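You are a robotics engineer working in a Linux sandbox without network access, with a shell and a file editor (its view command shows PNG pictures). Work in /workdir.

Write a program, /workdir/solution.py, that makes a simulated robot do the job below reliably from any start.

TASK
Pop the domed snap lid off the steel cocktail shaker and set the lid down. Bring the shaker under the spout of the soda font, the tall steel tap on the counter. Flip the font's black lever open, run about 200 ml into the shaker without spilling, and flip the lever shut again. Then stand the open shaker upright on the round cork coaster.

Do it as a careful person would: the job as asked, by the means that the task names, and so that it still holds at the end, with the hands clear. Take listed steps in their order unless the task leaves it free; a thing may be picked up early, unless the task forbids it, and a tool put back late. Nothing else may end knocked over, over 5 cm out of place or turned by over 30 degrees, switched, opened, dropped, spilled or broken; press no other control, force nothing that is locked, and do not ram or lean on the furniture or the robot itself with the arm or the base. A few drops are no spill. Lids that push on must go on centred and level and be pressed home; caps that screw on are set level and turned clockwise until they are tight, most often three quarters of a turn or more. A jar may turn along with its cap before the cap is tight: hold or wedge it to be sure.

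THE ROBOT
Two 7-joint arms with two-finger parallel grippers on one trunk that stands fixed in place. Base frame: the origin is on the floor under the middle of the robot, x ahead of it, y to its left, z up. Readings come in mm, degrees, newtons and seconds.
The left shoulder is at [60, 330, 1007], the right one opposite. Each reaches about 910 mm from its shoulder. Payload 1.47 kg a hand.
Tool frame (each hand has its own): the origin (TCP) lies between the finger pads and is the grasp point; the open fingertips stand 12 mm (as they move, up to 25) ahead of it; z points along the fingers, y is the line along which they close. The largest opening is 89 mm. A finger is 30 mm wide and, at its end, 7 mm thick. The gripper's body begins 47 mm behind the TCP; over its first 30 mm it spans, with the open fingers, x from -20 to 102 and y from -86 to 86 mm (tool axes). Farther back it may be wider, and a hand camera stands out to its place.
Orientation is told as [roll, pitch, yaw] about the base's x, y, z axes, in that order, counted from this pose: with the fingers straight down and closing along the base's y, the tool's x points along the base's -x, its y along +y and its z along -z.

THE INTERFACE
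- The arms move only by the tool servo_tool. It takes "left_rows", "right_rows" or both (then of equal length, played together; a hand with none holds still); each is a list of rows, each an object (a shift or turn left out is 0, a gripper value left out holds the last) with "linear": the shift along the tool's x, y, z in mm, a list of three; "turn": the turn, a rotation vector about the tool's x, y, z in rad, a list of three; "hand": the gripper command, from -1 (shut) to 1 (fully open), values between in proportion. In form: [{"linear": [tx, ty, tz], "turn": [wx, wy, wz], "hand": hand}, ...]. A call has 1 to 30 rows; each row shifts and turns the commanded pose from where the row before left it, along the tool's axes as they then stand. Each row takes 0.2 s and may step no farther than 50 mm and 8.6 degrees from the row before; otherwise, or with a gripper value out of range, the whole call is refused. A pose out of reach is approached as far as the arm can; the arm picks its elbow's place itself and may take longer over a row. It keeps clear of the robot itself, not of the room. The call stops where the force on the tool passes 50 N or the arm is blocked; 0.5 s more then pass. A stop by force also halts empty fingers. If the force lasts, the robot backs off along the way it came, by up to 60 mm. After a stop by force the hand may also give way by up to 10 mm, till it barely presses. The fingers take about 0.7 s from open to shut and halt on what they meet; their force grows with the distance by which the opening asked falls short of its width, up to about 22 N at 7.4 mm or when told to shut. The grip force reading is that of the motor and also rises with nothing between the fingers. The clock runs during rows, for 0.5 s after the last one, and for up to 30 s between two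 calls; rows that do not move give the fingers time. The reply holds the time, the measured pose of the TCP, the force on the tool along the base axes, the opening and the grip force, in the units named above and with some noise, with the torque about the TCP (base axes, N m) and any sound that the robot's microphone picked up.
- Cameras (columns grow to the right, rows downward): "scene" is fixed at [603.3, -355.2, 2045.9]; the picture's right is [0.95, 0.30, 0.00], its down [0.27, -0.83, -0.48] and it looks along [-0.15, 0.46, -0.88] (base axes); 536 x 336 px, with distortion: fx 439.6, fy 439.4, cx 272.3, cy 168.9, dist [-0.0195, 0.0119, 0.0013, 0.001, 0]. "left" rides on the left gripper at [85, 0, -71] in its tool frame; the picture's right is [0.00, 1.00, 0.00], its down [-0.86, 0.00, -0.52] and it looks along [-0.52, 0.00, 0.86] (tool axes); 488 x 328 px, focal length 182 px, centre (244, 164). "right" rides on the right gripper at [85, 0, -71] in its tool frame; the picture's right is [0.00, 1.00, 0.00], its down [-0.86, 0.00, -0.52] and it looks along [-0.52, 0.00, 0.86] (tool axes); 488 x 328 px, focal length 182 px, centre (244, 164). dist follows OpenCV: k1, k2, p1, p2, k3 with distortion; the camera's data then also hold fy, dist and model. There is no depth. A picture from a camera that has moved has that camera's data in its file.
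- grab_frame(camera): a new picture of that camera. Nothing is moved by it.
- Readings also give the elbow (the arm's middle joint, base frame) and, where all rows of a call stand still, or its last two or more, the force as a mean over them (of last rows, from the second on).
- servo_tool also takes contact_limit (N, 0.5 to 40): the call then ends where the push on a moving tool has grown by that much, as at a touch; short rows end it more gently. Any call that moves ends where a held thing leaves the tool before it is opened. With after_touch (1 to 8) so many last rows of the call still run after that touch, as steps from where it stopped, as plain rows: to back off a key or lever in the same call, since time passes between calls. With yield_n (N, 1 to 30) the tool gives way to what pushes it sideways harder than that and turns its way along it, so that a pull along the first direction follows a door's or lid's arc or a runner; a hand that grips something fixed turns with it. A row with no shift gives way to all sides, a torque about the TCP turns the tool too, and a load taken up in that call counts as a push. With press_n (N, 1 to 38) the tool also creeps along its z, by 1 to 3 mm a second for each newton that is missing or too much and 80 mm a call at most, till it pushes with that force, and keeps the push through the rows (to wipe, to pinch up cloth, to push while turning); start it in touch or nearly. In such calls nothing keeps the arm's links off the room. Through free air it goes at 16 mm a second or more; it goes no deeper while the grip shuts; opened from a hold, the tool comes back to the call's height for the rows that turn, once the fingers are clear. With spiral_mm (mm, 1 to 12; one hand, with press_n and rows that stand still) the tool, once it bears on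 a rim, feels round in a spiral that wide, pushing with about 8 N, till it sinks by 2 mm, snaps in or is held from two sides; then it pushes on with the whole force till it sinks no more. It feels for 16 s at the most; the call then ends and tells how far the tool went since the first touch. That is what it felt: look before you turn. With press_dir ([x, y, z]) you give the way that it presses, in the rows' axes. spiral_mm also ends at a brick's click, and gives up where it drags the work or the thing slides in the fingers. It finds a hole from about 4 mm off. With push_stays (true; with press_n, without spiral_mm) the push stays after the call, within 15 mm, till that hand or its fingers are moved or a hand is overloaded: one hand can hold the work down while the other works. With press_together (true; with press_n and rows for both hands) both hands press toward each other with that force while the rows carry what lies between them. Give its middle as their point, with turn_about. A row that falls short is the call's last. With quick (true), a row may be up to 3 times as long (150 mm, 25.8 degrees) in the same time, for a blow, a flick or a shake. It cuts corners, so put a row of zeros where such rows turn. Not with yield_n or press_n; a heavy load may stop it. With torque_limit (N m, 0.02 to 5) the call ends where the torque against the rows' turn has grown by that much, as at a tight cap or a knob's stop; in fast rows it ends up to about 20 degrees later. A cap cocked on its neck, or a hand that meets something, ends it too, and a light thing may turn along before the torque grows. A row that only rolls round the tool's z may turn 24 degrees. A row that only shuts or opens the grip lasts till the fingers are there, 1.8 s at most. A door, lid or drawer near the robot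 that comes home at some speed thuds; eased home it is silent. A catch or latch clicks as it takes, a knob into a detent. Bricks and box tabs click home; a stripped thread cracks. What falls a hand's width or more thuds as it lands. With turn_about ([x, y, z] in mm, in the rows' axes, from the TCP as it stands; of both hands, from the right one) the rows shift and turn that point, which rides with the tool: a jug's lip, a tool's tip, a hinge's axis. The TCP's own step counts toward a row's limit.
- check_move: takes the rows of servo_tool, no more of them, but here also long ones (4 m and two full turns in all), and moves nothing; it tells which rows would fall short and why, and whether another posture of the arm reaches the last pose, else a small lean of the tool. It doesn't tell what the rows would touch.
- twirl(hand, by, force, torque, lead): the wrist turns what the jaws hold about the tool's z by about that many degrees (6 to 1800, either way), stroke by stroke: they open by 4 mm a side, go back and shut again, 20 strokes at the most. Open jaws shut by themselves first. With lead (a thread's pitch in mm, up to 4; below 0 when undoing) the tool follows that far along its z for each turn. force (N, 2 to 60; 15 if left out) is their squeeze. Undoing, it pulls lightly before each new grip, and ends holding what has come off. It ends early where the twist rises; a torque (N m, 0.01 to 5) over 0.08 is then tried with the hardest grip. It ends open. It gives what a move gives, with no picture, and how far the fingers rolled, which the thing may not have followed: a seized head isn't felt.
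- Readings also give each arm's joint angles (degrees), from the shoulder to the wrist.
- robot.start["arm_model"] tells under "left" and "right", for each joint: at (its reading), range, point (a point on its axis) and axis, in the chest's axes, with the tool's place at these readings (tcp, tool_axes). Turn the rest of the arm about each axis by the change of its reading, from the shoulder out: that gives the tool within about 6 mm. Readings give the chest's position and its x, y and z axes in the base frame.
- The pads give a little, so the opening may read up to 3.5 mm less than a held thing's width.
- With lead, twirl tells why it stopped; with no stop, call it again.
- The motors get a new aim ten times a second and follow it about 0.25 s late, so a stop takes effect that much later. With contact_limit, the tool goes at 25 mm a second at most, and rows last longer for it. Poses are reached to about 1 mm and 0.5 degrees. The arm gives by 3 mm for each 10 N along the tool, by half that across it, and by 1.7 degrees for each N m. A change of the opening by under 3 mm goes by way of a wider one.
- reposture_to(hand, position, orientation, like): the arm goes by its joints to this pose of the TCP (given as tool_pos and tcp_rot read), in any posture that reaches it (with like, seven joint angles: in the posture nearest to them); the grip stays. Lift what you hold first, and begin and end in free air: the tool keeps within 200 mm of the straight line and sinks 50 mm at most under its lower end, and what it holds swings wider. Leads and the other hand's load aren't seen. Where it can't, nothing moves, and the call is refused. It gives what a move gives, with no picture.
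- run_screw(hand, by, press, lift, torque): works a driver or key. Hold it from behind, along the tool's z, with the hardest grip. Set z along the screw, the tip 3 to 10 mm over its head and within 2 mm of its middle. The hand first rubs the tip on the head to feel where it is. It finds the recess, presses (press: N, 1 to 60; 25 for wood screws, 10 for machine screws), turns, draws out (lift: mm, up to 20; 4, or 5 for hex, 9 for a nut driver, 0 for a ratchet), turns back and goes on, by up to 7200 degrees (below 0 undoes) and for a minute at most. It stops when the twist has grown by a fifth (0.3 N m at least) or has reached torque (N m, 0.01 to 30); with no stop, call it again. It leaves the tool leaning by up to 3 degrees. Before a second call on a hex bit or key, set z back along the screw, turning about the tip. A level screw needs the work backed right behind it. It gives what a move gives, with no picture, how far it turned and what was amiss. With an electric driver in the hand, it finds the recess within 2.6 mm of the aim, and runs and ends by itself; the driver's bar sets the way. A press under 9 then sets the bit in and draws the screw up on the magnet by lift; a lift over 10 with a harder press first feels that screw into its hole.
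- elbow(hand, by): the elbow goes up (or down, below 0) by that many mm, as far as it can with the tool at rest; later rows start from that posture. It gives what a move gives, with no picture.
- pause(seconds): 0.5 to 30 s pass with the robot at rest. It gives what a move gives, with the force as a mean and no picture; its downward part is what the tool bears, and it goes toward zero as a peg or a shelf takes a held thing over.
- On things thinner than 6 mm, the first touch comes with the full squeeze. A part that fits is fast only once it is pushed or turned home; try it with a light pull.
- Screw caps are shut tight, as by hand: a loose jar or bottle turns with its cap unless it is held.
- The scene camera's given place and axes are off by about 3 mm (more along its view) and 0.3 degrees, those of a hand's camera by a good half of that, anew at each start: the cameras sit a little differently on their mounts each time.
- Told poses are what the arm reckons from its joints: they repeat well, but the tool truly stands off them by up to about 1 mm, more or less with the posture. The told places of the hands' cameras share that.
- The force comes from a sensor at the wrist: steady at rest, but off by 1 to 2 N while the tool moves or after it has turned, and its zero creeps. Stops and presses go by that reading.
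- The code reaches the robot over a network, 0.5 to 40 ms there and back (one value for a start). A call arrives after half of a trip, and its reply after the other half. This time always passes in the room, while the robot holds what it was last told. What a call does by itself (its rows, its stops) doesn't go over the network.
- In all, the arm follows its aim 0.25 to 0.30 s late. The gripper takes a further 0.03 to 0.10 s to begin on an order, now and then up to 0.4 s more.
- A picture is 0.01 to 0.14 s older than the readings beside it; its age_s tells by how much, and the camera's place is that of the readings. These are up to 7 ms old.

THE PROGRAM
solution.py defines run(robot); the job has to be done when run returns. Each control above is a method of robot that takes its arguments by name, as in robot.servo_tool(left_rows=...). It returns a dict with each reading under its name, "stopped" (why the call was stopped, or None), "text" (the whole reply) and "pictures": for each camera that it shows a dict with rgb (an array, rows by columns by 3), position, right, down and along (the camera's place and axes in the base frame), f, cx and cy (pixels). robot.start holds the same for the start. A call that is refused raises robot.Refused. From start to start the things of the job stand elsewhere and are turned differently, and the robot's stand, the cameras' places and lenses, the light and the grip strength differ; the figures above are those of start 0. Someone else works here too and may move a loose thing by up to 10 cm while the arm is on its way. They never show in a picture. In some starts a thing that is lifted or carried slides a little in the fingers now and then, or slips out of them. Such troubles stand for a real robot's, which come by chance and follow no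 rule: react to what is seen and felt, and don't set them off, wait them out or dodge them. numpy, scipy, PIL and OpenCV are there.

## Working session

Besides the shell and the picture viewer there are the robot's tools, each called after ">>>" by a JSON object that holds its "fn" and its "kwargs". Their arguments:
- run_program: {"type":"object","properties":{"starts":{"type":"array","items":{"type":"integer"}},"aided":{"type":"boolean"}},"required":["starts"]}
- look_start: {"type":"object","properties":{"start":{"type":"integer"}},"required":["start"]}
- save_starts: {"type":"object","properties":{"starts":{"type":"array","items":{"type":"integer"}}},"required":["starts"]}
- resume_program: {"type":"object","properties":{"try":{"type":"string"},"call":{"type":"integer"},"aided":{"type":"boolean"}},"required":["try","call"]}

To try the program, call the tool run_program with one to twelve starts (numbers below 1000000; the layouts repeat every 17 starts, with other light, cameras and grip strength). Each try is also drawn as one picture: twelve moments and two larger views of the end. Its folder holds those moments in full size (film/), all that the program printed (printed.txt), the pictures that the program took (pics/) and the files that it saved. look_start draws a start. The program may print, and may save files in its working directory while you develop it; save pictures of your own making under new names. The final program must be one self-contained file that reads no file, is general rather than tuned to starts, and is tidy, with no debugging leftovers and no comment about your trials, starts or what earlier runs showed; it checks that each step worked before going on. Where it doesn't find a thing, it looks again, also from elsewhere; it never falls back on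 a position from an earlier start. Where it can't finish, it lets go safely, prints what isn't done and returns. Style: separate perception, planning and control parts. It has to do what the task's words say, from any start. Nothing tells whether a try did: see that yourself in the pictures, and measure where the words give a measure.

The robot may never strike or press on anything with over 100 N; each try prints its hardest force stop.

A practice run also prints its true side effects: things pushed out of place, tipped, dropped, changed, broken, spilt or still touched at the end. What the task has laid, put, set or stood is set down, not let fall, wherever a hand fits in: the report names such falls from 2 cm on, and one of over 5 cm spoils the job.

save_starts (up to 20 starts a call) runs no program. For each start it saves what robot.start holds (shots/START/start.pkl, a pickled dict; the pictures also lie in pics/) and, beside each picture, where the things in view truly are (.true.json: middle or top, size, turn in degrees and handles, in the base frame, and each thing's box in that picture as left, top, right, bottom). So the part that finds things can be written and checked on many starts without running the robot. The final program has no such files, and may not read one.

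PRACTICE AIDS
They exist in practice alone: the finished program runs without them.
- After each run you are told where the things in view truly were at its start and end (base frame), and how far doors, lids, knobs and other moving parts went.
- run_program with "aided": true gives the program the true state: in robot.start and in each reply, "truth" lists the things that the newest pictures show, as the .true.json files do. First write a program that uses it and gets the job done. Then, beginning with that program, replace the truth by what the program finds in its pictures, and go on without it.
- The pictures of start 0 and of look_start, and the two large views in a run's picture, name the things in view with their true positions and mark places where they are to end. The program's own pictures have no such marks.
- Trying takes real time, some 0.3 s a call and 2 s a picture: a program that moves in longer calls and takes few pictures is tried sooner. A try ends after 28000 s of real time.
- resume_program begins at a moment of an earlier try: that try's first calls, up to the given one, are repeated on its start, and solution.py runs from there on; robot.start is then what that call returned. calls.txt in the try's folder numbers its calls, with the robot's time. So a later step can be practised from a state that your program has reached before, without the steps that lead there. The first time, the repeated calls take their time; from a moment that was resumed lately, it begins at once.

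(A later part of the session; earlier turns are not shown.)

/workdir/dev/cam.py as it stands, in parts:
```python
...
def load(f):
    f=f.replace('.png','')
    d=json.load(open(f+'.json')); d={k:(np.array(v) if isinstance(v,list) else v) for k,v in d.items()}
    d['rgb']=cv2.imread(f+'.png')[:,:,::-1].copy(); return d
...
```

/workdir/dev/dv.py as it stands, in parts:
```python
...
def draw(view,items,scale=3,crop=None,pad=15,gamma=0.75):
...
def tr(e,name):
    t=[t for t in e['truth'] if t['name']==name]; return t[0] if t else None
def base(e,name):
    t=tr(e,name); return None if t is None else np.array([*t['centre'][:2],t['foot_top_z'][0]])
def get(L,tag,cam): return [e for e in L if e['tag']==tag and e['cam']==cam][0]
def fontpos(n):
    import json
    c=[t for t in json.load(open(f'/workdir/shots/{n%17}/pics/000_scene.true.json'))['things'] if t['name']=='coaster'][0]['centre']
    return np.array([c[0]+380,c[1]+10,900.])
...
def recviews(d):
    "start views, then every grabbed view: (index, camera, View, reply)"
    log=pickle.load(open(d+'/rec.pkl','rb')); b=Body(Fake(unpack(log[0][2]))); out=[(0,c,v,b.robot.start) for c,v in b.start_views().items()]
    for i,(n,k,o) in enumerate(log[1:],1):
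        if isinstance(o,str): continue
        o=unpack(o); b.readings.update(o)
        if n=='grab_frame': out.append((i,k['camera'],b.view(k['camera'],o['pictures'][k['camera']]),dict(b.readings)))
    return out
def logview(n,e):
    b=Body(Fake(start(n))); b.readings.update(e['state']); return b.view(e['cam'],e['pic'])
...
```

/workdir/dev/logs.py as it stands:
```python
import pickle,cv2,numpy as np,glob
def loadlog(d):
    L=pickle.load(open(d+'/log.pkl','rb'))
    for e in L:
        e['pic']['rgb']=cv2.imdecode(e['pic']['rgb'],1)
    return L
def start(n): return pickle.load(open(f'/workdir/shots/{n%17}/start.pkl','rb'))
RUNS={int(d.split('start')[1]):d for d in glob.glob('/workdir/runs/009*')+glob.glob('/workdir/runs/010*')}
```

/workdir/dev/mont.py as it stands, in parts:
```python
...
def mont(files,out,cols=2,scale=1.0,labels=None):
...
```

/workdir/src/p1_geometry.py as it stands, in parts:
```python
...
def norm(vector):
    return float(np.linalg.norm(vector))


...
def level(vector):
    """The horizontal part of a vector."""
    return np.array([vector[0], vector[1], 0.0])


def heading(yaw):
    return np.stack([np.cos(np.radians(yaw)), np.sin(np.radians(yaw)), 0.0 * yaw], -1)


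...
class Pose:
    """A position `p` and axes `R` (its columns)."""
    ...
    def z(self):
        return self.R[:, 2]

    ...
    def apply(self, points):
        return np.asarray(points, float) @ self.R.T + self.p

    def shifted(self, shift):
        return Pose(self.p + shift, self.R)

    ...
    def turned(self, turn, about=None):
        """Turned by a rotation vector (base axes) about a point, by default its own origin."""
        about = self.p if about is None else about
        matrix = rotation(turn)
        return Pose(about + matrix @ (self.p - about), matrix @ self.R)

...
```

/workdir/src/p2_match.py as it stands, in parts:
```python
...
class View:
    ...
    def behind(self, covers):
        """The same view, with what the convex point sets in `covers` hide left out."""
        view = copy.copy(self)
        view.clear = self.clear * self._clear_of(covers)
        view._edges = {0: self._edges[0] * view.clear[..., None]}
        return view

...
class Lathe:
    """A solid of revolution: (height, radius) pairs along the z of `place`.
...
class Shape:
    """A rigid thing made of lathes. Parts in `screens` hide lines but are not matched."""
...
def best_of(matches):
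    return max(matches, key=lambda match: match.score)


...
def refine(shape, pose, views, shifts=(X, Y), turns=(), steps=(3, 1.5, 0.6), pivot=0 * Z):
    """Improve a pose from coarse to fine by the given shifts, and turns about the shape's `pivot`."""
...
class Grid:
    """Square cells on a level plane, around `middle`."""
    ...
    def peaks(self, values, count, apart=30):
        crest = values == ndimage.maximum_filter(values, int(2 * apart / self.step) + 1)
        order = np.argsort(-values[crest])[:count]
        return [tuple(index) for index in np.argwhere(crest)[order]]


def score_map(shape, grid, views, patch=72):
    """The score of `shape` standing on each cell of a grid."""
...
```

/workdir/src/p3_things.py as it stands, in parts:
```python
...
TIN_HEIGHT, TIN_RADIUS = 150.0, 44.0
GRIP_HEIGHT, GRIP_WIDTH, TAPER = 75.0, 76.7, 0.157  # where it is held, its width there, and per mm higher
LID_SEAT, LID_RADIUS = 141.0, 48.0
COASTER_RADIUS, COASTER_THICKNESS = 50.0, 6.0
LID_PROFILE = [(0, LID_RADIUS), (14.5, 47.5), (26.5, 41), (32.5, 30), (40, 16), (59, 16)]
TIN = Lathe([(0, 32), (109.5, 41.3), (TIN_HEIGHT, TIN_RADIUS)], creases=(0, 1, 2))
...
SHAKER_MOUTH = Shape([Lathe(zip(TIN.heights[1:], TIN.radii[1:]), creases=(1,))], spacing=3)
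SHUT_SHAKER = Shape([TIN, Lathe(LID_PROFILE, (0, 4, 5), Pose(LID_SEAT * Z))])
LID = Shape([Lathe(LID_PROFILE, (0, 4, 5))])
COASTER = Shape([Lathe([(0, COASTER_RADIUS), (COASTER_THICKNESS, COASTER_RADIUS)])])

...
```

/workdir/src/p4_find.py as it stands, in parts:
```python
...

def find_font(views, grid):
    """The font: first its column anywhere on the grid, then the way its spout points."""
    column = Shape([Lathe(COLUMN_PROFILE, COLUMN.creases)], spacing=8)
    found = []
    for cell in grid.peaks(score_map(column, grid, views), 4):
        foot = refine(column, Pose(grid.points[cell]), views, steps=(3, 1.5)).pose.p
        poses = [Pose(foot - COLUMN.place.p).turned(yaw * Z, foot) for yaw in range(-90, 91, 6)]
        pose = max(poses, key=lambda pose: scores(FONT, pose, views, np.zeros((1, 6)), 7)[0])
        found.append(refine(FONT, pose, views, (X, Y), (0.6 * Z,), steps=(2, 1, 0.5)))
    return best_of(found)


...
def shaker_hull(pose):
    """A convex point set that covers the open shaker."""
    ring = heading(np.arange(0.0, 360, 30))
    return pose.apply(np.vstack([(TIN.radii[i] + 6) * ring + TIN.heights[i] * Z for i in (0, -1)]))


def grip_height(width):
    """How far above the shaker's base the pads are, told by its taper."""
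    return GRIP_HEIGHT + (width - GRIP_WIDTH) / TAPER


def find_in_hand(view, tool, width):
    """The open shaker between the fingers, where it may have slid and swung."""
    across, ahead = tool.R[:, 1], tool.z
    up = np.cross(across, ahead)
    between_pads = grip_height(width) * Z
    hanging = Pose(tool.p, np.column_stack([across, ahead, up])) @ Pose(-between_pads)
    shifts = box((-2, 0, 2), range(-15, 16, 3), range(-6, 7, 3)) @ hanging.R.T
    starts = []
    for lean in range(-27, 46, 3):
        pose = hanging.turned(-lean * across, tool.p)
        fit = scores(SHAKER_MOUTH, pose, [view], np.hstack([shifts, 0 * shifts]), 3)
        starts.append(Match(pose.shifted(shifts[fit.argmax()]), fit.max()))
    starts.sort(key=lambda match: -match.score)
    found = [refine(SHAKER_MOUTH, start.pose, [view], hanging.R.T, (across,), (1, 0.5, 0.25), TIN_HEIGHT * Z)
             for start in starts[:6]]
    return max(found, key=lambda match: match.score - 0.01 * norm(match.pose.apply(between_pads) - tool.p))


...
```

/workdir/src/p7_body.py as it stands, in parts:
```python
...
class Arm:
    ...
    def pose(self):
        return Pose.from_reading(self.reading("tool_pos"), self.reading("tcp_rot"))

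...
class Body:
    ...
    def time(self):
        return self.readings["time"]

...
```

View /workdir/runs/012_start0/film.png

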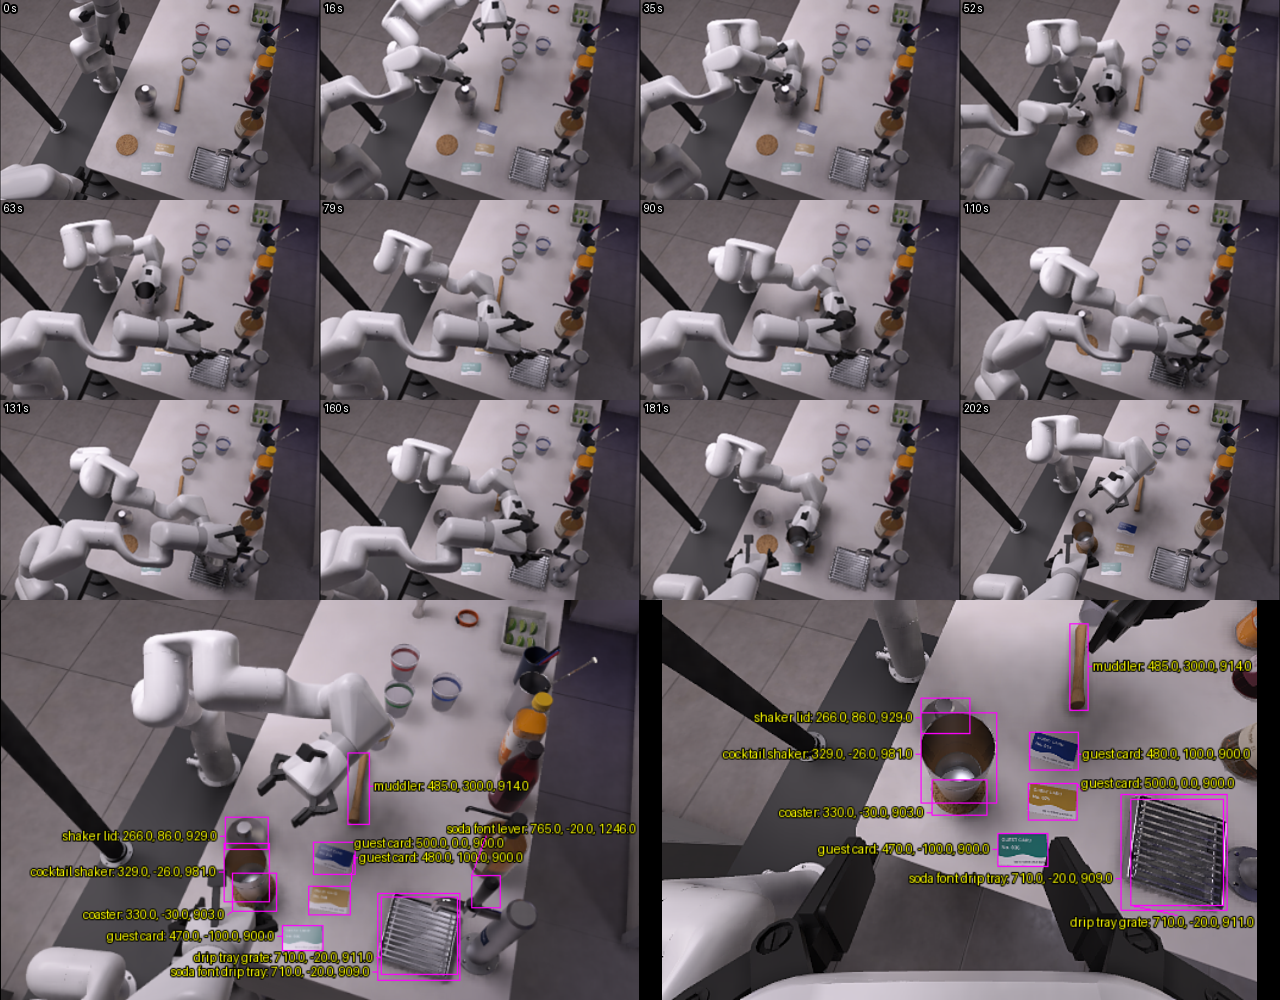

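```bash
cd /workdir; cut -c1-260 runs/012_start8/trace.txt | sed -n '1,23p'; cat > dev/calls.py <<'E'
import pickle,sys,numpy as np
log=pickle.load(open(sys.argv[1]+'/rec.pkl','rb')); a,b=int(sys.argv[2]),int(sys.argv[3])
for i,(n,k,o) in list(enumerate(log))[a:b+1]:
    if isinstance(o,str): print(i,n,o); continue
    if n=='grab_frame': print(i,'look',k['camera'],[(t['name'][-6:],t['centre'],t.get('tilt')) for t in o.get('truth',[]) if t['name'] in('cocktail shaker','shaker lid','coaster')]); continue
    hs=[h for h in('left','right') if h+'_rows' in k or k.get('hand')==h] or ['left']
    h=hs[0]
    print(i,n[:5],h,o['time'],o[h+'_tool_pos'],o[h+'_tcp_rot'],'F',o[h+'_contact_force'],'w',o['left_width'],o['right_width'],(o['stopped'] or '')[:60],[l for l in o['text'].split('\n') if l.startswith('heard')],[(t['name'][-3:],t['centre'],t.get('tilt')) for t in o.get('truth',[]) if t['name'] in('cocktail shaker','shaker lid')] if len(sys.argv)>4 else '')
E
python3 dev/calls.py runs/012_start8 24 45 t; python3 dev/calls.py runs/012_start0 24 33 t
```

```text
survey() -> None  #0-7 t11 w88.8/88.8
  find_coaster([View,View,View,View],[Grid,Grid,Grid,Grid]) -> M(P([329.0, -29.0, 897.5] z[0.0, 0.0, 1.0]),0.75)  #7-7 t11 w88.8/88.8
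  find_font([View,View,View],Grid) -> M(P([710.0, -17.0, 897.5] z[0.0, 0.0, 1.0]),0.38)  #7-7 t11 w88.8/88.8
grip_shaker() -> None  #7-25 t40 w78.0/88.8
  go(P([348.8, 161.1, 1222.1] z[0.29, 0.49, -0.82])) -> None  #7-8 t19 w88.8/88.8
  find_near(Shape,[357.5, 175.9, 897.5],[View,View],140.0) -> M(P([359.6, 171.9, 897.5] z[0.0, 0.0, 1.0]),0.59)  #10-10 t19 w88.8/88.8
  holding_yaw([359.6, 171.9, 897.5],55.0) -> -82.8  #10-10 t19 w88.8/88.8
  find_near(Shape,[359.6, 171.9, 897.5],[View,View],140.0) -> M(P([359.6, 171.9, 897.5] z[0.0, 0.0, 1.0]),0.56)  #14-14 t22 w88.8/88.8
  close_in(-82.8) -> True  #14-25 t40 w78.0/88.8
    find_near(Shape,[359.6, 171.9, 897.5],[View,View],140.0) -> M(P([359.6, 171.9, 897.5] z[0.0, 0.0, 1.0]),0.54)  #17-17 t30 w88.8/88.8
    find_near(Shape,[359.6, 171.9, 897.5],[View,View],140.0) -> M(P([359.5, 171.9, 897.5] z[0.0, 0.0, 1.0]),0.53)  #21-21 t34 w88.8/88.8
    find_near(Shape,[359.5, 171.9, 897.5],[View,View],140.0) -> M(P([360.1, 171.3, 897.5] z[0.0, 0.0, 1.0]),0.56)  #24-24 t37 w88.8/88.8
remove_lid() -> EXC  #25-63 t91 w77.6/88.8
  lid_place(-82.8) -> [265.0, 85.0, 889.3]  #25-25 t40 w78.0/88.8
  take_lid([359.6, 171.2, 1030.3]) -> True  #25-28 t45 w77.6/35.6
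  ['heard: pop']
  rise() -> None  #30-33 t51 w77.6/88.8
  go(P([257.4, 69.6, 1213.9] z[0.25, 0.51, -0.82])) -> None  #33-34 t52 w77.6/88.8
  find_near(Shape,[265.0, 85.0, 889.3],[View,View],200) -> M(P([329.6, -27.0, 889.3] z[0.0, 0.0, 1.0]),0.42)  #36-36 t52 w77.6/88.8
  lid_place(-82.8) -> [265.0, 85.0, 889.3]  #36-36 t52 w77.6/88.8
  take_lid([329.6, -27.0, 889.3]) -> False  #36-39 t59 w77.6/0.0
  rise() -> None  #39-42 t64 w77.6/88.8
  go(P([257.4, 69.6, 1213.9] z[0.25, 0.51, -0.82])) -> None  #42-43 t65 w77.6/88.8
24 look right [('shaker', [360.0, 170.0, 975.0], 0), ('oaster', [330.0, -30.0, 903.0], 0), ('er lid', [360.0, 170.0, 1069.0], 0)]
25 servo left 39.5 [359.3, 173.9, 972.6] [0.9, 84.9, 98.1] F [-0.2, -0.2, 0.0] w 78.0 88.8  [] [('ker', [360.0, 170.0, 975.0], 0), ('lid', [360.0, 170.0, 1069.0], 0)]
26 servo right 40.8 [357.0, 166.3, 1138.7] [0.2, 34.9, -120.6] F [-0.1, -0.2, 0.2] w 78.0 60.1  [] [('ker', [360.0, 170.0, 975.0], 0), ('lid', [360.0, 170.0, 1069.0], 0)]
27 servo right 43.1 [357.0, 166.4, 1098.4] [0.2, 34.9, -120.7] F [0.7, 0.2, 0.3] w 78.0 60.1  [] [('ker', [360.0, 170.0, 975.0], 0), ('lid', [360.0, 170.0, 1069.0], 0)]
28 servo right 44.6 [357.6, 166.3, 1106.2] [0.4, 35.4, -120.8] F [-1.2, -1.4, 12.2] w 77.6 35.6  [] [('ker', [360.0, 170.0, 975.0], 0), ('lid', [360.0, 170.0, 1069.0], 0)]
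29 servo right 46.6 [356.3, 167.4, 1121.2] [-0.2, 34.5, -121.0] F [0.3, 0.1, -0.4] w 77.6 35.6  ['heard: pop'] [('ker', [360.0, 170.0, 975.0], 0), ('lid', [358.0, 171.0, 1084.0], 0)]
30 servo right 47.7 [357.7, 167.3, 1126.7] [-0.4, 35.0, -121.1] F [0.6, 0.0, -0.4] w 77.6 35.6  [] [('ker', [360.0, 170.0, 975.0], 0), ('lid', [360.0, 171.0, 1090.0], 0)]
31 servo right 48.6 [357.7, 167.3, 1126.8] [-0.3, 35.0, -121.1] F [0.5, 0.3, 0.1] w 77.6 59.6  [] [('ker', [360.0, 170.0, 975.0], 0), ('lid', [360.0, 170.0, 1071.0], 0)]
32 servo right 49.7 [357.7, 166.7, 1180.1] [-0.4, 35.0, -121.2] F [0.3, 0.1, 0.1] w 77.6 59.6  [] [('ker', [360.0, 170.0, 975.0], 0), ('lid', [360.0, 170.0, 1071.0], 0)]
33 servo right 50.7 [357.7, 166.7, 1180.1] [-0.4, 35.0, -121.2] F [0.3, 0.0, 0.5] w 77.6 88.8  [] [('ker', [360.0, 170.0, 975.0], 0), ('lid', [360.0, 170.0, 1071.0], 0)]
34 servo right 52.4 [258.5, 69.5, 1214.5] [-0.4, 35.0, -116.5] F [-0.1, 0.0, 0.1] w 77.6 88.8  [] [('ker', [360.0, 170.0, 975.0], 0), ('lid', [360.0, 170.0, 1071.0], 0)]
35 look right [('shaker', [360.0, 170.0, 975.0], 0), ('oaster', [330.0, -30.0, 903.0], 0), ('er lid', [360.0, 170.0, 1071.0], 0)]
36 look scene [('shaker', [360.0, 170.0, 975.0], 0), ('oaster', [330.0, -30.0, 903.0], 0), ('er lid', [360.0, 170.0, 1071.0], 0)]
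37 servo right 55.4 [326.7, -30.5, 997.8] [-0.2, 34.8, -131.4] F [0.3, -0.4, -0.3] w 77.6 59.6  [] [('ker', [360.0, 170.0, 975.0], 0), ('lid', [360.0, 170.0, 1071.0], 0)]
38 servo right 57.8 [327.2, -30.6, 957.7] [-0.2, 34.8, -131.4] F [0.0, 0.5, 0.3] w 77.6 59.6  [] [('ker', [360.0, 170.0, 975.0], 0), ('lid', [360.0, 170.0, 1071.0], 0)]
39 servo right 58.9 [327.2, -30.6, 957.7] [-0.2, 34.8, -131.4] F [-0.1, 0.3, 0.5] w 77.6 0.0  [] [('ker', [360.0, 170.0, 975.0], 0), ('lid', [360.0, 170.0, 1071.0], 0)]
40 servo right 60.0 [327.2, -30.6, 957.7] [-0.2, 34.8, -131.4] F [-0.1, 0.0, 0.2] w 77.6 60.1  [] [('ker', [360.0, 170.0, 975.0], 0), ('lid', [360.0, 170.0, 1071.0], 0)]
41 servo right 62.3 [327.3, -31.4, 1179.4] [-0.2, 35.0, -131.5] F [-0.3, 0.4, 0.3] w 77.6 60.1  [] [('ker', [360.0, 170.0, 975.0], 0), ('lid', [360.0, 170.0, 1071.0], 0)]
42 servo right 63.5 [327.3, -31.3, 1179.4] [-0.2, 35.0, -131.5] F [-0.1, 0.3, 0.3] w 77.6 88.8  [] [('ker', [360.0, 170.0, 975.0], 0), ('lid', [360.0, 170.0, 1071.0], 0)]
43 servo right 65.2 [257.6, 68.9, 1214.2] [0.1, 34.9, -116.2] F [-0.1, 0.0, 0.5] w 77.6 88.8  [] [('ker', [360.0, 170.0, 975.0], 0), ('lid', [360.0, 170.0, 1071.0], 0)]
44 look right [('shaker', [360.0, 170.0, 975.0], 0), ('oaster', [330.0, -30.0, 903.0], 0), ('er lid', [360.0, 170.0, 1071.0], 0)]
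45 look scene [('shaker', [360.0, 170.0, 975.0], 0), ('oaster', [330.0, -30.0, 903.0], 0), ('er lid', [360.0, 170.0, 1071.0], 0)]
24 look right [('shaker', [360.0, 170.0, 975.0], 0), ('oaster', [330.0, -30.0, 903.0], 0), ('er lid', [360.0, 170.0, 1069.0], 0)]
25 servo left 36.8 [358.8, 172.9, 979.6] [3.1, 85.1, 100.1] F [0.3, 0.3, -0.2] w 78.8 88.8  [] [('ker', [359.0, 170.0, 975.0], 0), ('lid', [359.0, 170.0, 1070.0], 0)]
26 servo right 38.1 [356.8, 165.5, 1140.7] [0.1, 34.9, -120.8] F [1.1, 0.1, 0.6] w 78.8 60.1  [] [('ker', [359.0, 170.0, 975.0], 0), ('lid', [359.0, 170.0, 1070.0], 0)]
27 servo right 40.5 [357.0, 164.9, 1100.7] [0.1, 34.9, -120.8] F [0.0, 0.3, -0.2] w 78.8 60.1  [] [('ker', [359.0, 170.0, 975.0], 0), ('lid', [359.0, 170.0, 1070.0], 0)]
28 servo right 42.0 [356.0, 164.8, 1106.0] [0.1, 35.4, -120.8] F [-2.1, -2.5, 8.9] w 78.8 35.6  [] [('ker', [360.0, 170.0, 975.0], 0), ('lid', [360.0, 170.0, 1069.0], 0)]
29 servo right 44.2 [357.5, 166.3, 1125.3] [-0.2, 34.7, -120.9] F [-0.1, 0.1, -0.6] w 78.8 35.6  ['heard: pop'] [('ker', [360.0, 170.0, 975.0], 1), ('lid', [361.0, 172.0, 1088.0], 0)]
30 servo right 46.2 [262.1, 81.0, 1130.9] [0.2, 34.7, -116.6] F [-0.2, 0.1, -0.6] w 78.8 35.6  [] [('ker', [360.0, 170.0, 975.0], 1), ('lid', [265.0, 86.0, 1094.0], 0)]
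31 servo right 48.1 [262.5, 80.0, 988.9] [0.3, 34.7, -116.6] F [0.0, 0.0, -0.5] w 78.8 35.6  [] [('ker', [360.0, 170.0, 975.0], 1), ('lid', [266.0, 86.0, 952.0], 0)]
32 servo right 50.7 [262.9, 80.4, 966.4] [0.1, 34.7, -116.6] F [0.0, 0.3, 0.3] w 78.8 35.6 stopped in row 10 (right hand): the force on the tool change [] [('ker', [360.0, 170.0, 975.0], 1), ('lid', [266.0, 86.0, 930.0], 0)]
33 servo right 51.9 [262.8, 80.4, 966.4] [0.1, 34.7, -116.6] F [0.2, 0.3, 0.0] w 78.8 59.5  [] [('ker', [360.0, 170.0, 975.0], 1), ('lid', [266.0, 86.0, 929.0], 0)]
```

```bash
cd /workdir; python3 - <<'E'
import pickle
log=pickle.load(open('runs/012_start0/rec.pkl','rb'))
print([t for t in log[119][2]['truth'] if 'shaker' in t['name']])
for i in range(72,82):
    n,k,o=log[i]; print(i,n,o['time'],o.get('left_contact_force'),o.get('left_mean force'),o['left_torque'],o['right_contact_force'],o['right_tool_pos'],o['right_width'],[l for l in o['text'].split('\n') if l.startswith('heard')])
E
grep -h -A0 "RESULT\|  W " runs/010_start{1,2,9,14,15}/printed.txt runs/009_start{3,6}/printed.txt | cut -c1-120
```

```text
[{'name': 'cocktail shaker', 'centre': [329.0, -26.0, 981.0], 'size': [88.0, 86.0, 150.0], 'yaw': -125.0, 'tilt': 0, 'foot_top_z': [906.0, 1056.0]}, {'name': 'shaker lid', 'centre': [266.0, 86.0, 929.0], 'size': [98.0, 98.0, 59.0], 'yaw': -86.0, 'tilt': 0, 'foot_top_z': [900.0, 959.0]}]
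72 servo_tool 104.7 [-0.1, 0.0, -1.5] None [0.06, 0.02, 0.01] [0.4, 0.6, -0.2] [668.5, -51.7, 1291.3] 88.8 []
73 servo_tool 109.8 [-0.4, -0.3, -1.6] None [0.05, 0.02, 0.07] [0.0, -0.1, 0.1] [766.1, -17.7, 1253.4] 88.8 []
74 servo_tool 111.2 [-0.1, -0.1, -1.4] [-0.27, -0.21, -1.49] [0.06, 0.03, 0.02] [0.3, -2.8, 0.0] [766.7, -19.3, 1253.5] 22.0 []
75 pause 123.7 [0.1, -0.1, -1.6] [-0.08, 0.01, -1.48] [0.05, 0.03, 0.0] [0.0, -2.9, 0.0] [766.6, -19.3, 1253.5] 22.0 []
76 servo_tool 125.5 [-0.3, 0.2, -2.4] None [-0.01, 0.0, 0.03] [6.7, -2.1, 5.1] [710.2, -19.6, 1234.6] 22.0 []
77 pause 128.1 [-0.1, 0.1, -3.3] [-0.24, -0.03, -2.91] [-0.02, -0.01, 0.0] [6.8, -1.6, 4.9] [710.2, -19.7, 1234.5] 22.0 []
78 pause 129.5 [-0.2, -0.1, -3.6] [-0.2, -0.05, -3.55] [0.02, 0.01, 0.03] [7.0, -1.2, 5.1] [710.1, -19.7, 1234.5] 22.0 []
79 servo_tool 131.1 [-0.3, -0.2, -3.8] None [0.04, 0.01, 0.05] [-11.8, -7.2, -0.3] [765.7, -19.4, 1254.4] 22.0 []
80 pause 143.6 [-0.4, 0.0, -4.0] [-0.39, 0.09, -3.77] [0.02, 0.01, 0.05] [-10.7, -6.7, -0.1] [765.8, -19.3, 1254.5] 22.0 []
81 servo_tool 145.8 [-0.5, 0.1, -3.9] [-0.4, 0.0, -3.93] [0.03, 0.01, 0.05] [-0.1, -0.2, -0.1] [766.0, -19.0, 1254.5] 88.8 []
  W on counter 40.0 [-0.02, 0.2, 0.06] [0.01, -0.02, -0.01] [0.34, -0.27, 0.14] []
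--
  W lifted 43.1 [-0.06, 0.0, -1.83] [0.0, 0.0, 0.01] [0.33, -0.25, 0.31] []
--
  W tare 68.4 [-0.86, 0.74, -1.59] [0.02, 0.01, 0.03] [-0.99, 2.39, 0.27] []
--
  W  73.8 [-1.02, 0.77, -2.64] [0.01, 0.01, 0.05] [0.84, 3.07, 0.46] []
--
  W full 92.8 [-0.98, 0.81, -3.46] [0.04, 0.04, 0.06] [0.47, -0.24, 0.19] []
RESULT ml 190.62181447502547 5.5
--
  W on counter 40.2 [0.01, 0.22, -0.03] [0.02, 0.02, 0.0] [0.09, -0.15, -0.04] []
--
  W lifted 43.3 [-0.05, 0.11, -1.92] [-0.01, 0.0, 0.0] [0.09, -0.25, 0.01] []
--
  W tare 68.5 [0.07, -0.02, -1.74] [-0.01, -0.02, 0.0] [-0.95, -1.42, -0.05] []
--
  W  74.2 [0.19, -0.06, -2.74] [-0.01, -0.01, 0.0] [-1.39, 2.09, 0.36] []
--
  W full 93.3 [0.11, 0.05, -3.72] [0.01, -0.01, -0.01] [0.02, -0.2, -0.15] []
RESULT ml 201.83486238532112 5.599999999999994
--
  W on counter 40.1 [0.46, 0.1, -0.16] [-0.01, -0.01, -0.01] [-0.28, -0.11, 0.42] []
--
  W lifted 43.2 [0.01, -0.24, -2.09] [-0.03, 0.0, -0.01] [-0.32, -0.04, 0.44] []
--
  W tare 68.6 [-0.06, 0.1, -2.04] [0.03, 0.0, -0.02] [-1.57, 1.12, 0.4] []
--
  W  74.3 [-0.32, -0.19, -2.88] [0.03, 0.0, 0.02] [-2.65, -0.02, 2.6] []
--
  W full 93.7 [-0.11, 0.11, -3.81] [0.03, 0.0, -0.04] [-0.34, -0.07, 0.33] []
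RESULT ml 180.42813455657492 5.799999999999997
--
  W on counter 41.6 [0.14, -0.51, -0.14] [-0.03, 0.02, -0.03] [0.06, -0.49, -0.22] []
--
  W lifted 44.7 [0.05, -0.06, -1.91] [-0.02, 0.01, 0.0] [-0.04, -0.38, -0.3] []
--
  W tare 70.2 [0.03, 0.17, -2.06] [-0.04, 0.01, -0.05] [0.51, -2.17, 0.18] []
--
  W  75.8 [-0.09, -0.01, -2.92] [0.01, 0.04, 0.0] [0.44, 0.17, -0.1] []
--
  W full 94.9 [0.06, 0.11, -3.95] [0.0, 0.04, -0.03] [-0.04, -0.23, -0.02] []
RESULT ml 192.66055045871562 5.599999999999994
--
  W on counter 40.5 [0.04, -0.08, 0.25] [0.07, -0.01, 0.02] [-0.46, 0.11, -0.16] []
--
  W lifted 43.5 [-0.01, -0.05, -1.98] [-0.04, 0.0, -0.01] [-0.22, 0.13, -0.32] []
--
  W tare 68.9 [-0.57, -0.41, -1.95] [-0.02, -0.03, 0.1] [0.34, -0.01, 0.34] []
--
  W  74.3 [-0.75, -0.51, -2.99] [0.03, 0.0, 0.14] [-0.38, 0.48, 0.08] []
--
  W full 93.3 [-0.6, -0.36, -3.98] [0.0, -0.01, 0.08] [-0.21, 0.17, -0.59] []
RESULT ml 206.93170234454638 5.599999999999994
--
  W on counter 39.8 [-0.13, -0.45, -0.06] [-0.04, 0.01, -0.02] [-0.52, -0.67, 0.05] []
--
  W lifted 42.7 [-0.01, -0.05, -2.16] [-0.03, 0.0, 0.0] [-0.57, -0.67, 0.1] []
--
  W tare 67.6 [-0.41, 0.44, -2.4] [-0.02, -0.07, 0.03] [-0.02, -3.61, 0.33] []
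--
  W  73.0 [-0.27, 0.13, -3.42] [-0.03, -0.08, 0.04] [-0.71, -4.17, 0.49] []
--
  W full 92.2 [-0.51, 0.4, -4.3] [-0.01, -0.08, 0.02] [-0.39, -0.81, -0.07] []
RESULT ml 193.67991845056062 5.6000000000000085
--
  W on counter 39.3 [0.14, -0.13, 0.2] [0.04, 0.01, -0.01] [0.05, 0.21, 0.22] []
--
  W lifted 42.2 [-0.02, -0.03, -1.93] [-0.02, 0.0, 0.0] [-0.04, 0.13, 0.14] []
--
  W tare 67.1 [0.1, 0.22, -1.87] [0.04, 0.01, -0.04] [0.21, 0.8, 0.12] []
--
  W  72.7 [0.14, 0.26, -2.99] [0.02, 0.0, -0.05] [0.25, 0.04, 0.54] []
--
  W full 91.4 [0.14, 0.28, -3.85] [0.01, 0.0, -0.03] [0.11, 0.1, 0.12] []
RESULT ml 201.8348623853211 5.700000000000003
```

```bash
cd /workdir; python3 - <<'E'
def sub(p,*pairs):
    s=open(p).read()
    for a,b in pairs:
        assert s.count(a)==1,(p,a,s.count(a))
        s=s.replace(a,b)
    open(p,'w').write(s)
open('dev/ed.py','w').write('''def sub(p,*pairs):
    s=open('/workdir/src/'+p).read()
    for a,b in pairs:
        assert s.count(a)==1,(p,a,s.count(a))
        s=s.replace(a,b)
    open('/workdir/src/'+p,'w').write(s)
def between(p,a,b,new):
    s=open('/workdir/src/'+p).read()
    assert s.count(a)==1,(a,s.count(a))
    i=s.index(a); j=s.index(b,i+1) if b else len(s)
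    open('/workdir/src/'+p,'w').write(s[:i]+new+s[j:])
''')
exec(open('dev/ed.py').read())
sub('p3_things.py',("75.0, 76.7, 0.157  # where it is held, its width there, and per mm higher","75.0, 77.5, 0.157  # where it is held, its width there, and per mm higher"),
 ("LID = Shape([Lathe(LID_PROFILE, (0, 4, 5))])","LID = Shape([Lathe(LID_PROFILE, (0, 4, 5))])\nKNOB = Shape([Lathe(LID_PROFILE[-2:], (0, 1))], spacing=2)"))
sub('p4_find.py',('"""How far above the shaker\'s base the pads are, told by its taper."""','"""Roughly how far above the shaker\'s base the pads are, told by its taper."""'),
 ("range(-15, 16, 3), range(-6, 7, 3))","range(-15, 16, 3), range(-9, 10, 3))"))
E
cat dev/v9.py | head -30; cat > dev/w3.py <<'E'
exec(open('/workdir/dev/dv.py').read())
np.set_printoptions(suppress=True,precision=2,linewidth=200)
on=[];off=[]
for n in sorted(RUNS):
    L=loadlog(RUNS[n]); r=[]
    for tag in('over','held','liddown','near','end'):
        try: e=get(L,tag,'right')
        except IndexError: continue
        S=base(e,'cocktail shaker')
        if S is None: continue
        v=logview(n,e); p=Pose(S+LID_SEAT*Z)
        r.append((tag,round(refine(KNOB,p,[v],steps=(2,1)).score,2),round(refine(LID,p,[v],steps=(2,1)).score,2),round(refine(SHAKER_MOUTH,Pose(S),[v],steps=(2,1)).score,2)))
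    print(n,r)
for d,i in(('runs/012_start8',35),('runs/012_start0',37)):
    for j,c,v,o in recviews(d):
        if j==i:
            S=np.array([360,170,900.]); p=Pose(S+LID_SEAT*Z); print(d,refine(KNOB,p,[v],steps=(2,1)).score,refine(LID,p,[v],steps=(2,1)).score,refine(SHAKER_MOUTH,Pose(S),[v],steps=(2,1)).score)
E
python3 dev/w3.py
```

```text
exec(open('/workdir/dev/dv.py').read())
import time
np.set_printoptions(suppress=True,precision=1,linewidth=200); ims=[]; ALL=[]
for n in map(int,sys.argv[1:]):
    L=loadlog(RUNS[n])
    for tag in('open','carry','under','above'):
        e=get(L,tag,'left') if any(e['tag']==tag for e in L) else None
        t=e and tr(e,'cocktail shaker')
        if not t: continue
        v=logview(n,e); s=e['state']; tool=Pose.from_reading(s['left_tool_pos'],s['left_tcp_rot']); t0=time.time()
        m=find_in_hand(v,tool,s['left_width']); c=m.pose.apply(75*Z)
        e_=(c-t['centre'])@tool.R; ALL.append([*e_,angle_between(m.pose.z,Z)-t['tilt'],m.score])
        if norm(e_)>4.5 or abs(ALL[-1][3])>2.5 or m.score<.4: print(n,tag,'w',s['left_width'],'dz',round(t['centre'][2]-tool.p[2]),'err',(c-t['centre'])@tool.R,'tilt %.1f'%angle_between(m.pose.z,Z),t['tilt'],'sc %.2f'%m.score,'%.1fs'%(time.time()-t0))
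        if tag=='under': ims.append(draw(v,[(SHAKER_MOUTH,m.pose)],1))
mont(ims,'view/m.png',3,1.0)
print(np.median(ALL,0),len(ALL))
1 [('over', 0.84, 0.74, 0.43), ('held', 0.86, 0.77, 0.6), ('liddown', 0.0, 0.0, 0.0), ('near', 0.09, 0.19, 0.3), ('end', 0.4, 0.31, 0.58)]
2 [('over', 0.7, 0.7, 0.41), ('held', 0.71, 0.67, 0.6), ('liddown', 0.0, 0.0, 0.07), ('near', 0.1, 0.13, 0.26), ('end', 0.37, 0.24, 0.61)]
3 [('over', 0.76, 0.69, 0.34), ('held', 0.76, 0.72, 0.55), ('liddown', 0.0, 0.0, 0.0), ('near', 0.1, 0.14, 0.21), ('end', 0.43, 0.26, 0.81)]
4 [('over', 0.79, 0.74, 0.39), ('held', 0.79, 0.72, 0.57), ('liddown', 0.0, 0.0, 0.03), ('near', 0.15, 0.09, 0.2), ('end', 0.37, 0.25, 0.62)]
5 [('over', 0.84, 0.71, 0.47), ('held', 0.84, 0.73, 0.61), ('liddown', 0.0, 0.0, 0.04), ('near', 0.07, 0.18, 0.33), ('end', 0.36, 0.28, 0.49)]
6 [('over', 0.74, 0.71, 0.44), ('held', 0.72, 0.68, 0.55), ('liddown', 0.0, 0.0, 0.0), ('near', 0.11, 0.17, 0.22), ('end', 0.33, 0.25, 0.67)]
7 [('over', 0.78, 0.72, 0.41), ('held', 0.79, 0.69, 0.65), ('liddown', 0.0, 0.0, 0.0), ('near', 0.1, 0.11, 0.18), ('end', 0.44, 0.25, 0.59)]
8 [('over', 0.8, 0.72, 0.41), ('held', 0.8, 0.72, 0.62), ('liddown', 0.0, 0.0, 0.0), ('near', 0.13, 0.24, 0.46), ('end', 0.33, 0.25, 0.61)]
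9 [('over', 0.83, 0.74, 0.39), ('held', 0.83, 0.75, 0.61), ('liddown', 0.0, 0.0, 0.0), ('near', 0.13, 0.23, 0.21), ('end', 0.41, 0.3, 0.77)]
10 [('over', 0.68, 0.68, 0.4), ('held', 0.67, 0.68, 0.54), ('liddown', 0.0, 0.0, 0.0)]
11 [('over', 0.67, 0.61, 0.35), ('held', 0.64, 0.62, 0.5), ('liddown', 0.0, 0.0, 0.0), ('near', 0.12, 0.09, 0.2), ('end', 0.44, 0.24, 0.79)]
12 [('over', 0.88, 0.77, 0.4), ('held', 0.87, 0.79, 0.65), ('liddown', 0.0, 0.0, 0.0), ('near', 0.09, 0.19, 0.25), ('end', 0.42, 0.27, 0.69)]
13 [('over', 0.63, 0.64, 0.39), ('held', 0.61, 0.62, 0.57), ('liddown', 0.0, 0.0, 0.03), ('near', 0.15, 0.3, 0.29), ('end', 0.13, 0.25, 0.42)]
14 [('over', 0.72, 0.66, 0.37), ('held', 0.74, 0.68, 0.56), ('liddown', 0.0, 0.0, 0.0), ('near', 0.08, 0.14, 0.23), ('end', 0.41, 0.24, 0.65)]
15 [('over', 0.79, 0.7, 0.4), ('held', 0.77, 0.73, 0.62), ('liddown', 0.0, 0.0, 0.07), ('near', 0.11, 0.19, 0.26), ('end', 0.4, 0.3, 0.55)]
runs/012_start8 0.37860001626037615 0.4534565793549299 0.3259124723634504
runs/012_start0 0.3064400089389953 0.3638695725742703 0.4871155532706934
```

```bash
cd /workdir; python3 - <<'E'
exec(open('dev/ed.py').read())
sub('p3_things.py',("\nKNOB = Shape([Lathe(LID_PROFILE[-2:], (0, 1))], spacing=2)",""))
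sub('p4_find.py',('''def find_font(views''','''def find_fallen_lid(views, place):
    """The lid near `place` in any way that it can come to rest: upright, on its side or on its knob."""
    found = []
    for tilt, yaw in [(0, 0), (180, 0), *itertools.product([LID_LYING], range(0, 360, 30))]:
        rest = Pose(0 * Z).turned(tilt * Y).turned(yaw * Z)
        lowest = min(height * rest.z[2] - radius * norm(level(rest.z)) for height, radius in LID_PROFILE)
        rest = rest.shifted(-level(30 * rest.z) - lowest * Z)
        shape, grid = Shape([Lathe(LID_PROFILE, LID.parts[0].creases, rest)]), Grid(place, 180, 5)
        for cell in grid.peaks(score_map(shape, grid, views, patch=50), 2):
            found.append(refine(LID, rest.shifted(grid.points[cell]), views, turns=[2 * Z], pivot=30 * Z))
    return best_of(found)


def find_font(views'''))
sub('p3_things.py',("LID_SEAT, LID_RADIUS = 141.0, 48.0\n","LID_SEAT, LID_RADIUS = 141.0, 48.0\nLID_LYING = 125.0  # the lid's tilt when it rests on its dome and its knob\n"))
E
cat > dev/w4.py <<'E'
exec(open('/workdir/dev/dv.py').read())
import time
np.set_printoptions(suppress=True,precision=2,linewidth=200); ims=[]
ring=heading(np.arange(0.,360,30))
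for n in(8,4,1,2,5):
    L=loadlog(RUNS[n])
    for tag in('lost','liddown'):
        E=[e for e in L if e['tag']==tag and e['cam']!='left']
        if not E: continue
        F=fontpos(n); S=F+[-350,190,0]; C=F+[-380,-10,0]; t=[tr(e,'shaker lid') for e in E if tr(e,'shaker lid')]
        if not t: continue
        t=t[0]
        V=[logview(n,e).behind([shaker_hull(Pose(S)),C+56*ring]) for e in E]; t0=time.time()
        m=find_fallen_lid(V,np.array([*t['centre'][:2],900.])+[30,-20,0]); print(n,tag,len(V),t['centre'],t['tilt'],m.pose.apply(29.5*Z),m.pose.z,m.score,time.time()-t0)
        ims+=[draw(v,[(LID,m.pose)],crop=(300,300),pad=25) for v in V]
mont(ims,'view/m.png',4,1)
E
python3 dev/w4.py
```

```text
8 lost 2 [399.0, 92.0, 932.0] 125 [420.71 199.7  931.86] [ 0.73  0.37 -0.57] 0.4351489093137502 2.814871311187744
8 liddown 1 [399.0, 92.0, 932.0] 125 [405.48 117.96 931.86] [ 0.17  0.8  -0.57] 0.6344465156651041 1.3713719844818115
4 liddown 1 [573.0, -54.0, 930.0] 1 [576.61 -60.85 931.86] [-0.8   0.2  -0.57] 0.5127200501717133 1.35333251953125
1 liddown 1 [585.0, -158.0, 929.0] 0 [ 585.9 -158.   929.5] [0. 0. 1.] 0.5796024593801427 1.3532664775848389
2 liddown 1 [583.0, -207.0, 929.0] 0 [ 588.6 -208.5  929.5] [0. 0. 1.] 0.4978599601358712 1.3162267208099365
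5 liddown 1 [584.0, -207.0, 929.0] 0 [ 583.7 -207.9  929.5] [0. 0. 1.] 0.4880830969441654 1.3189353942871094
```

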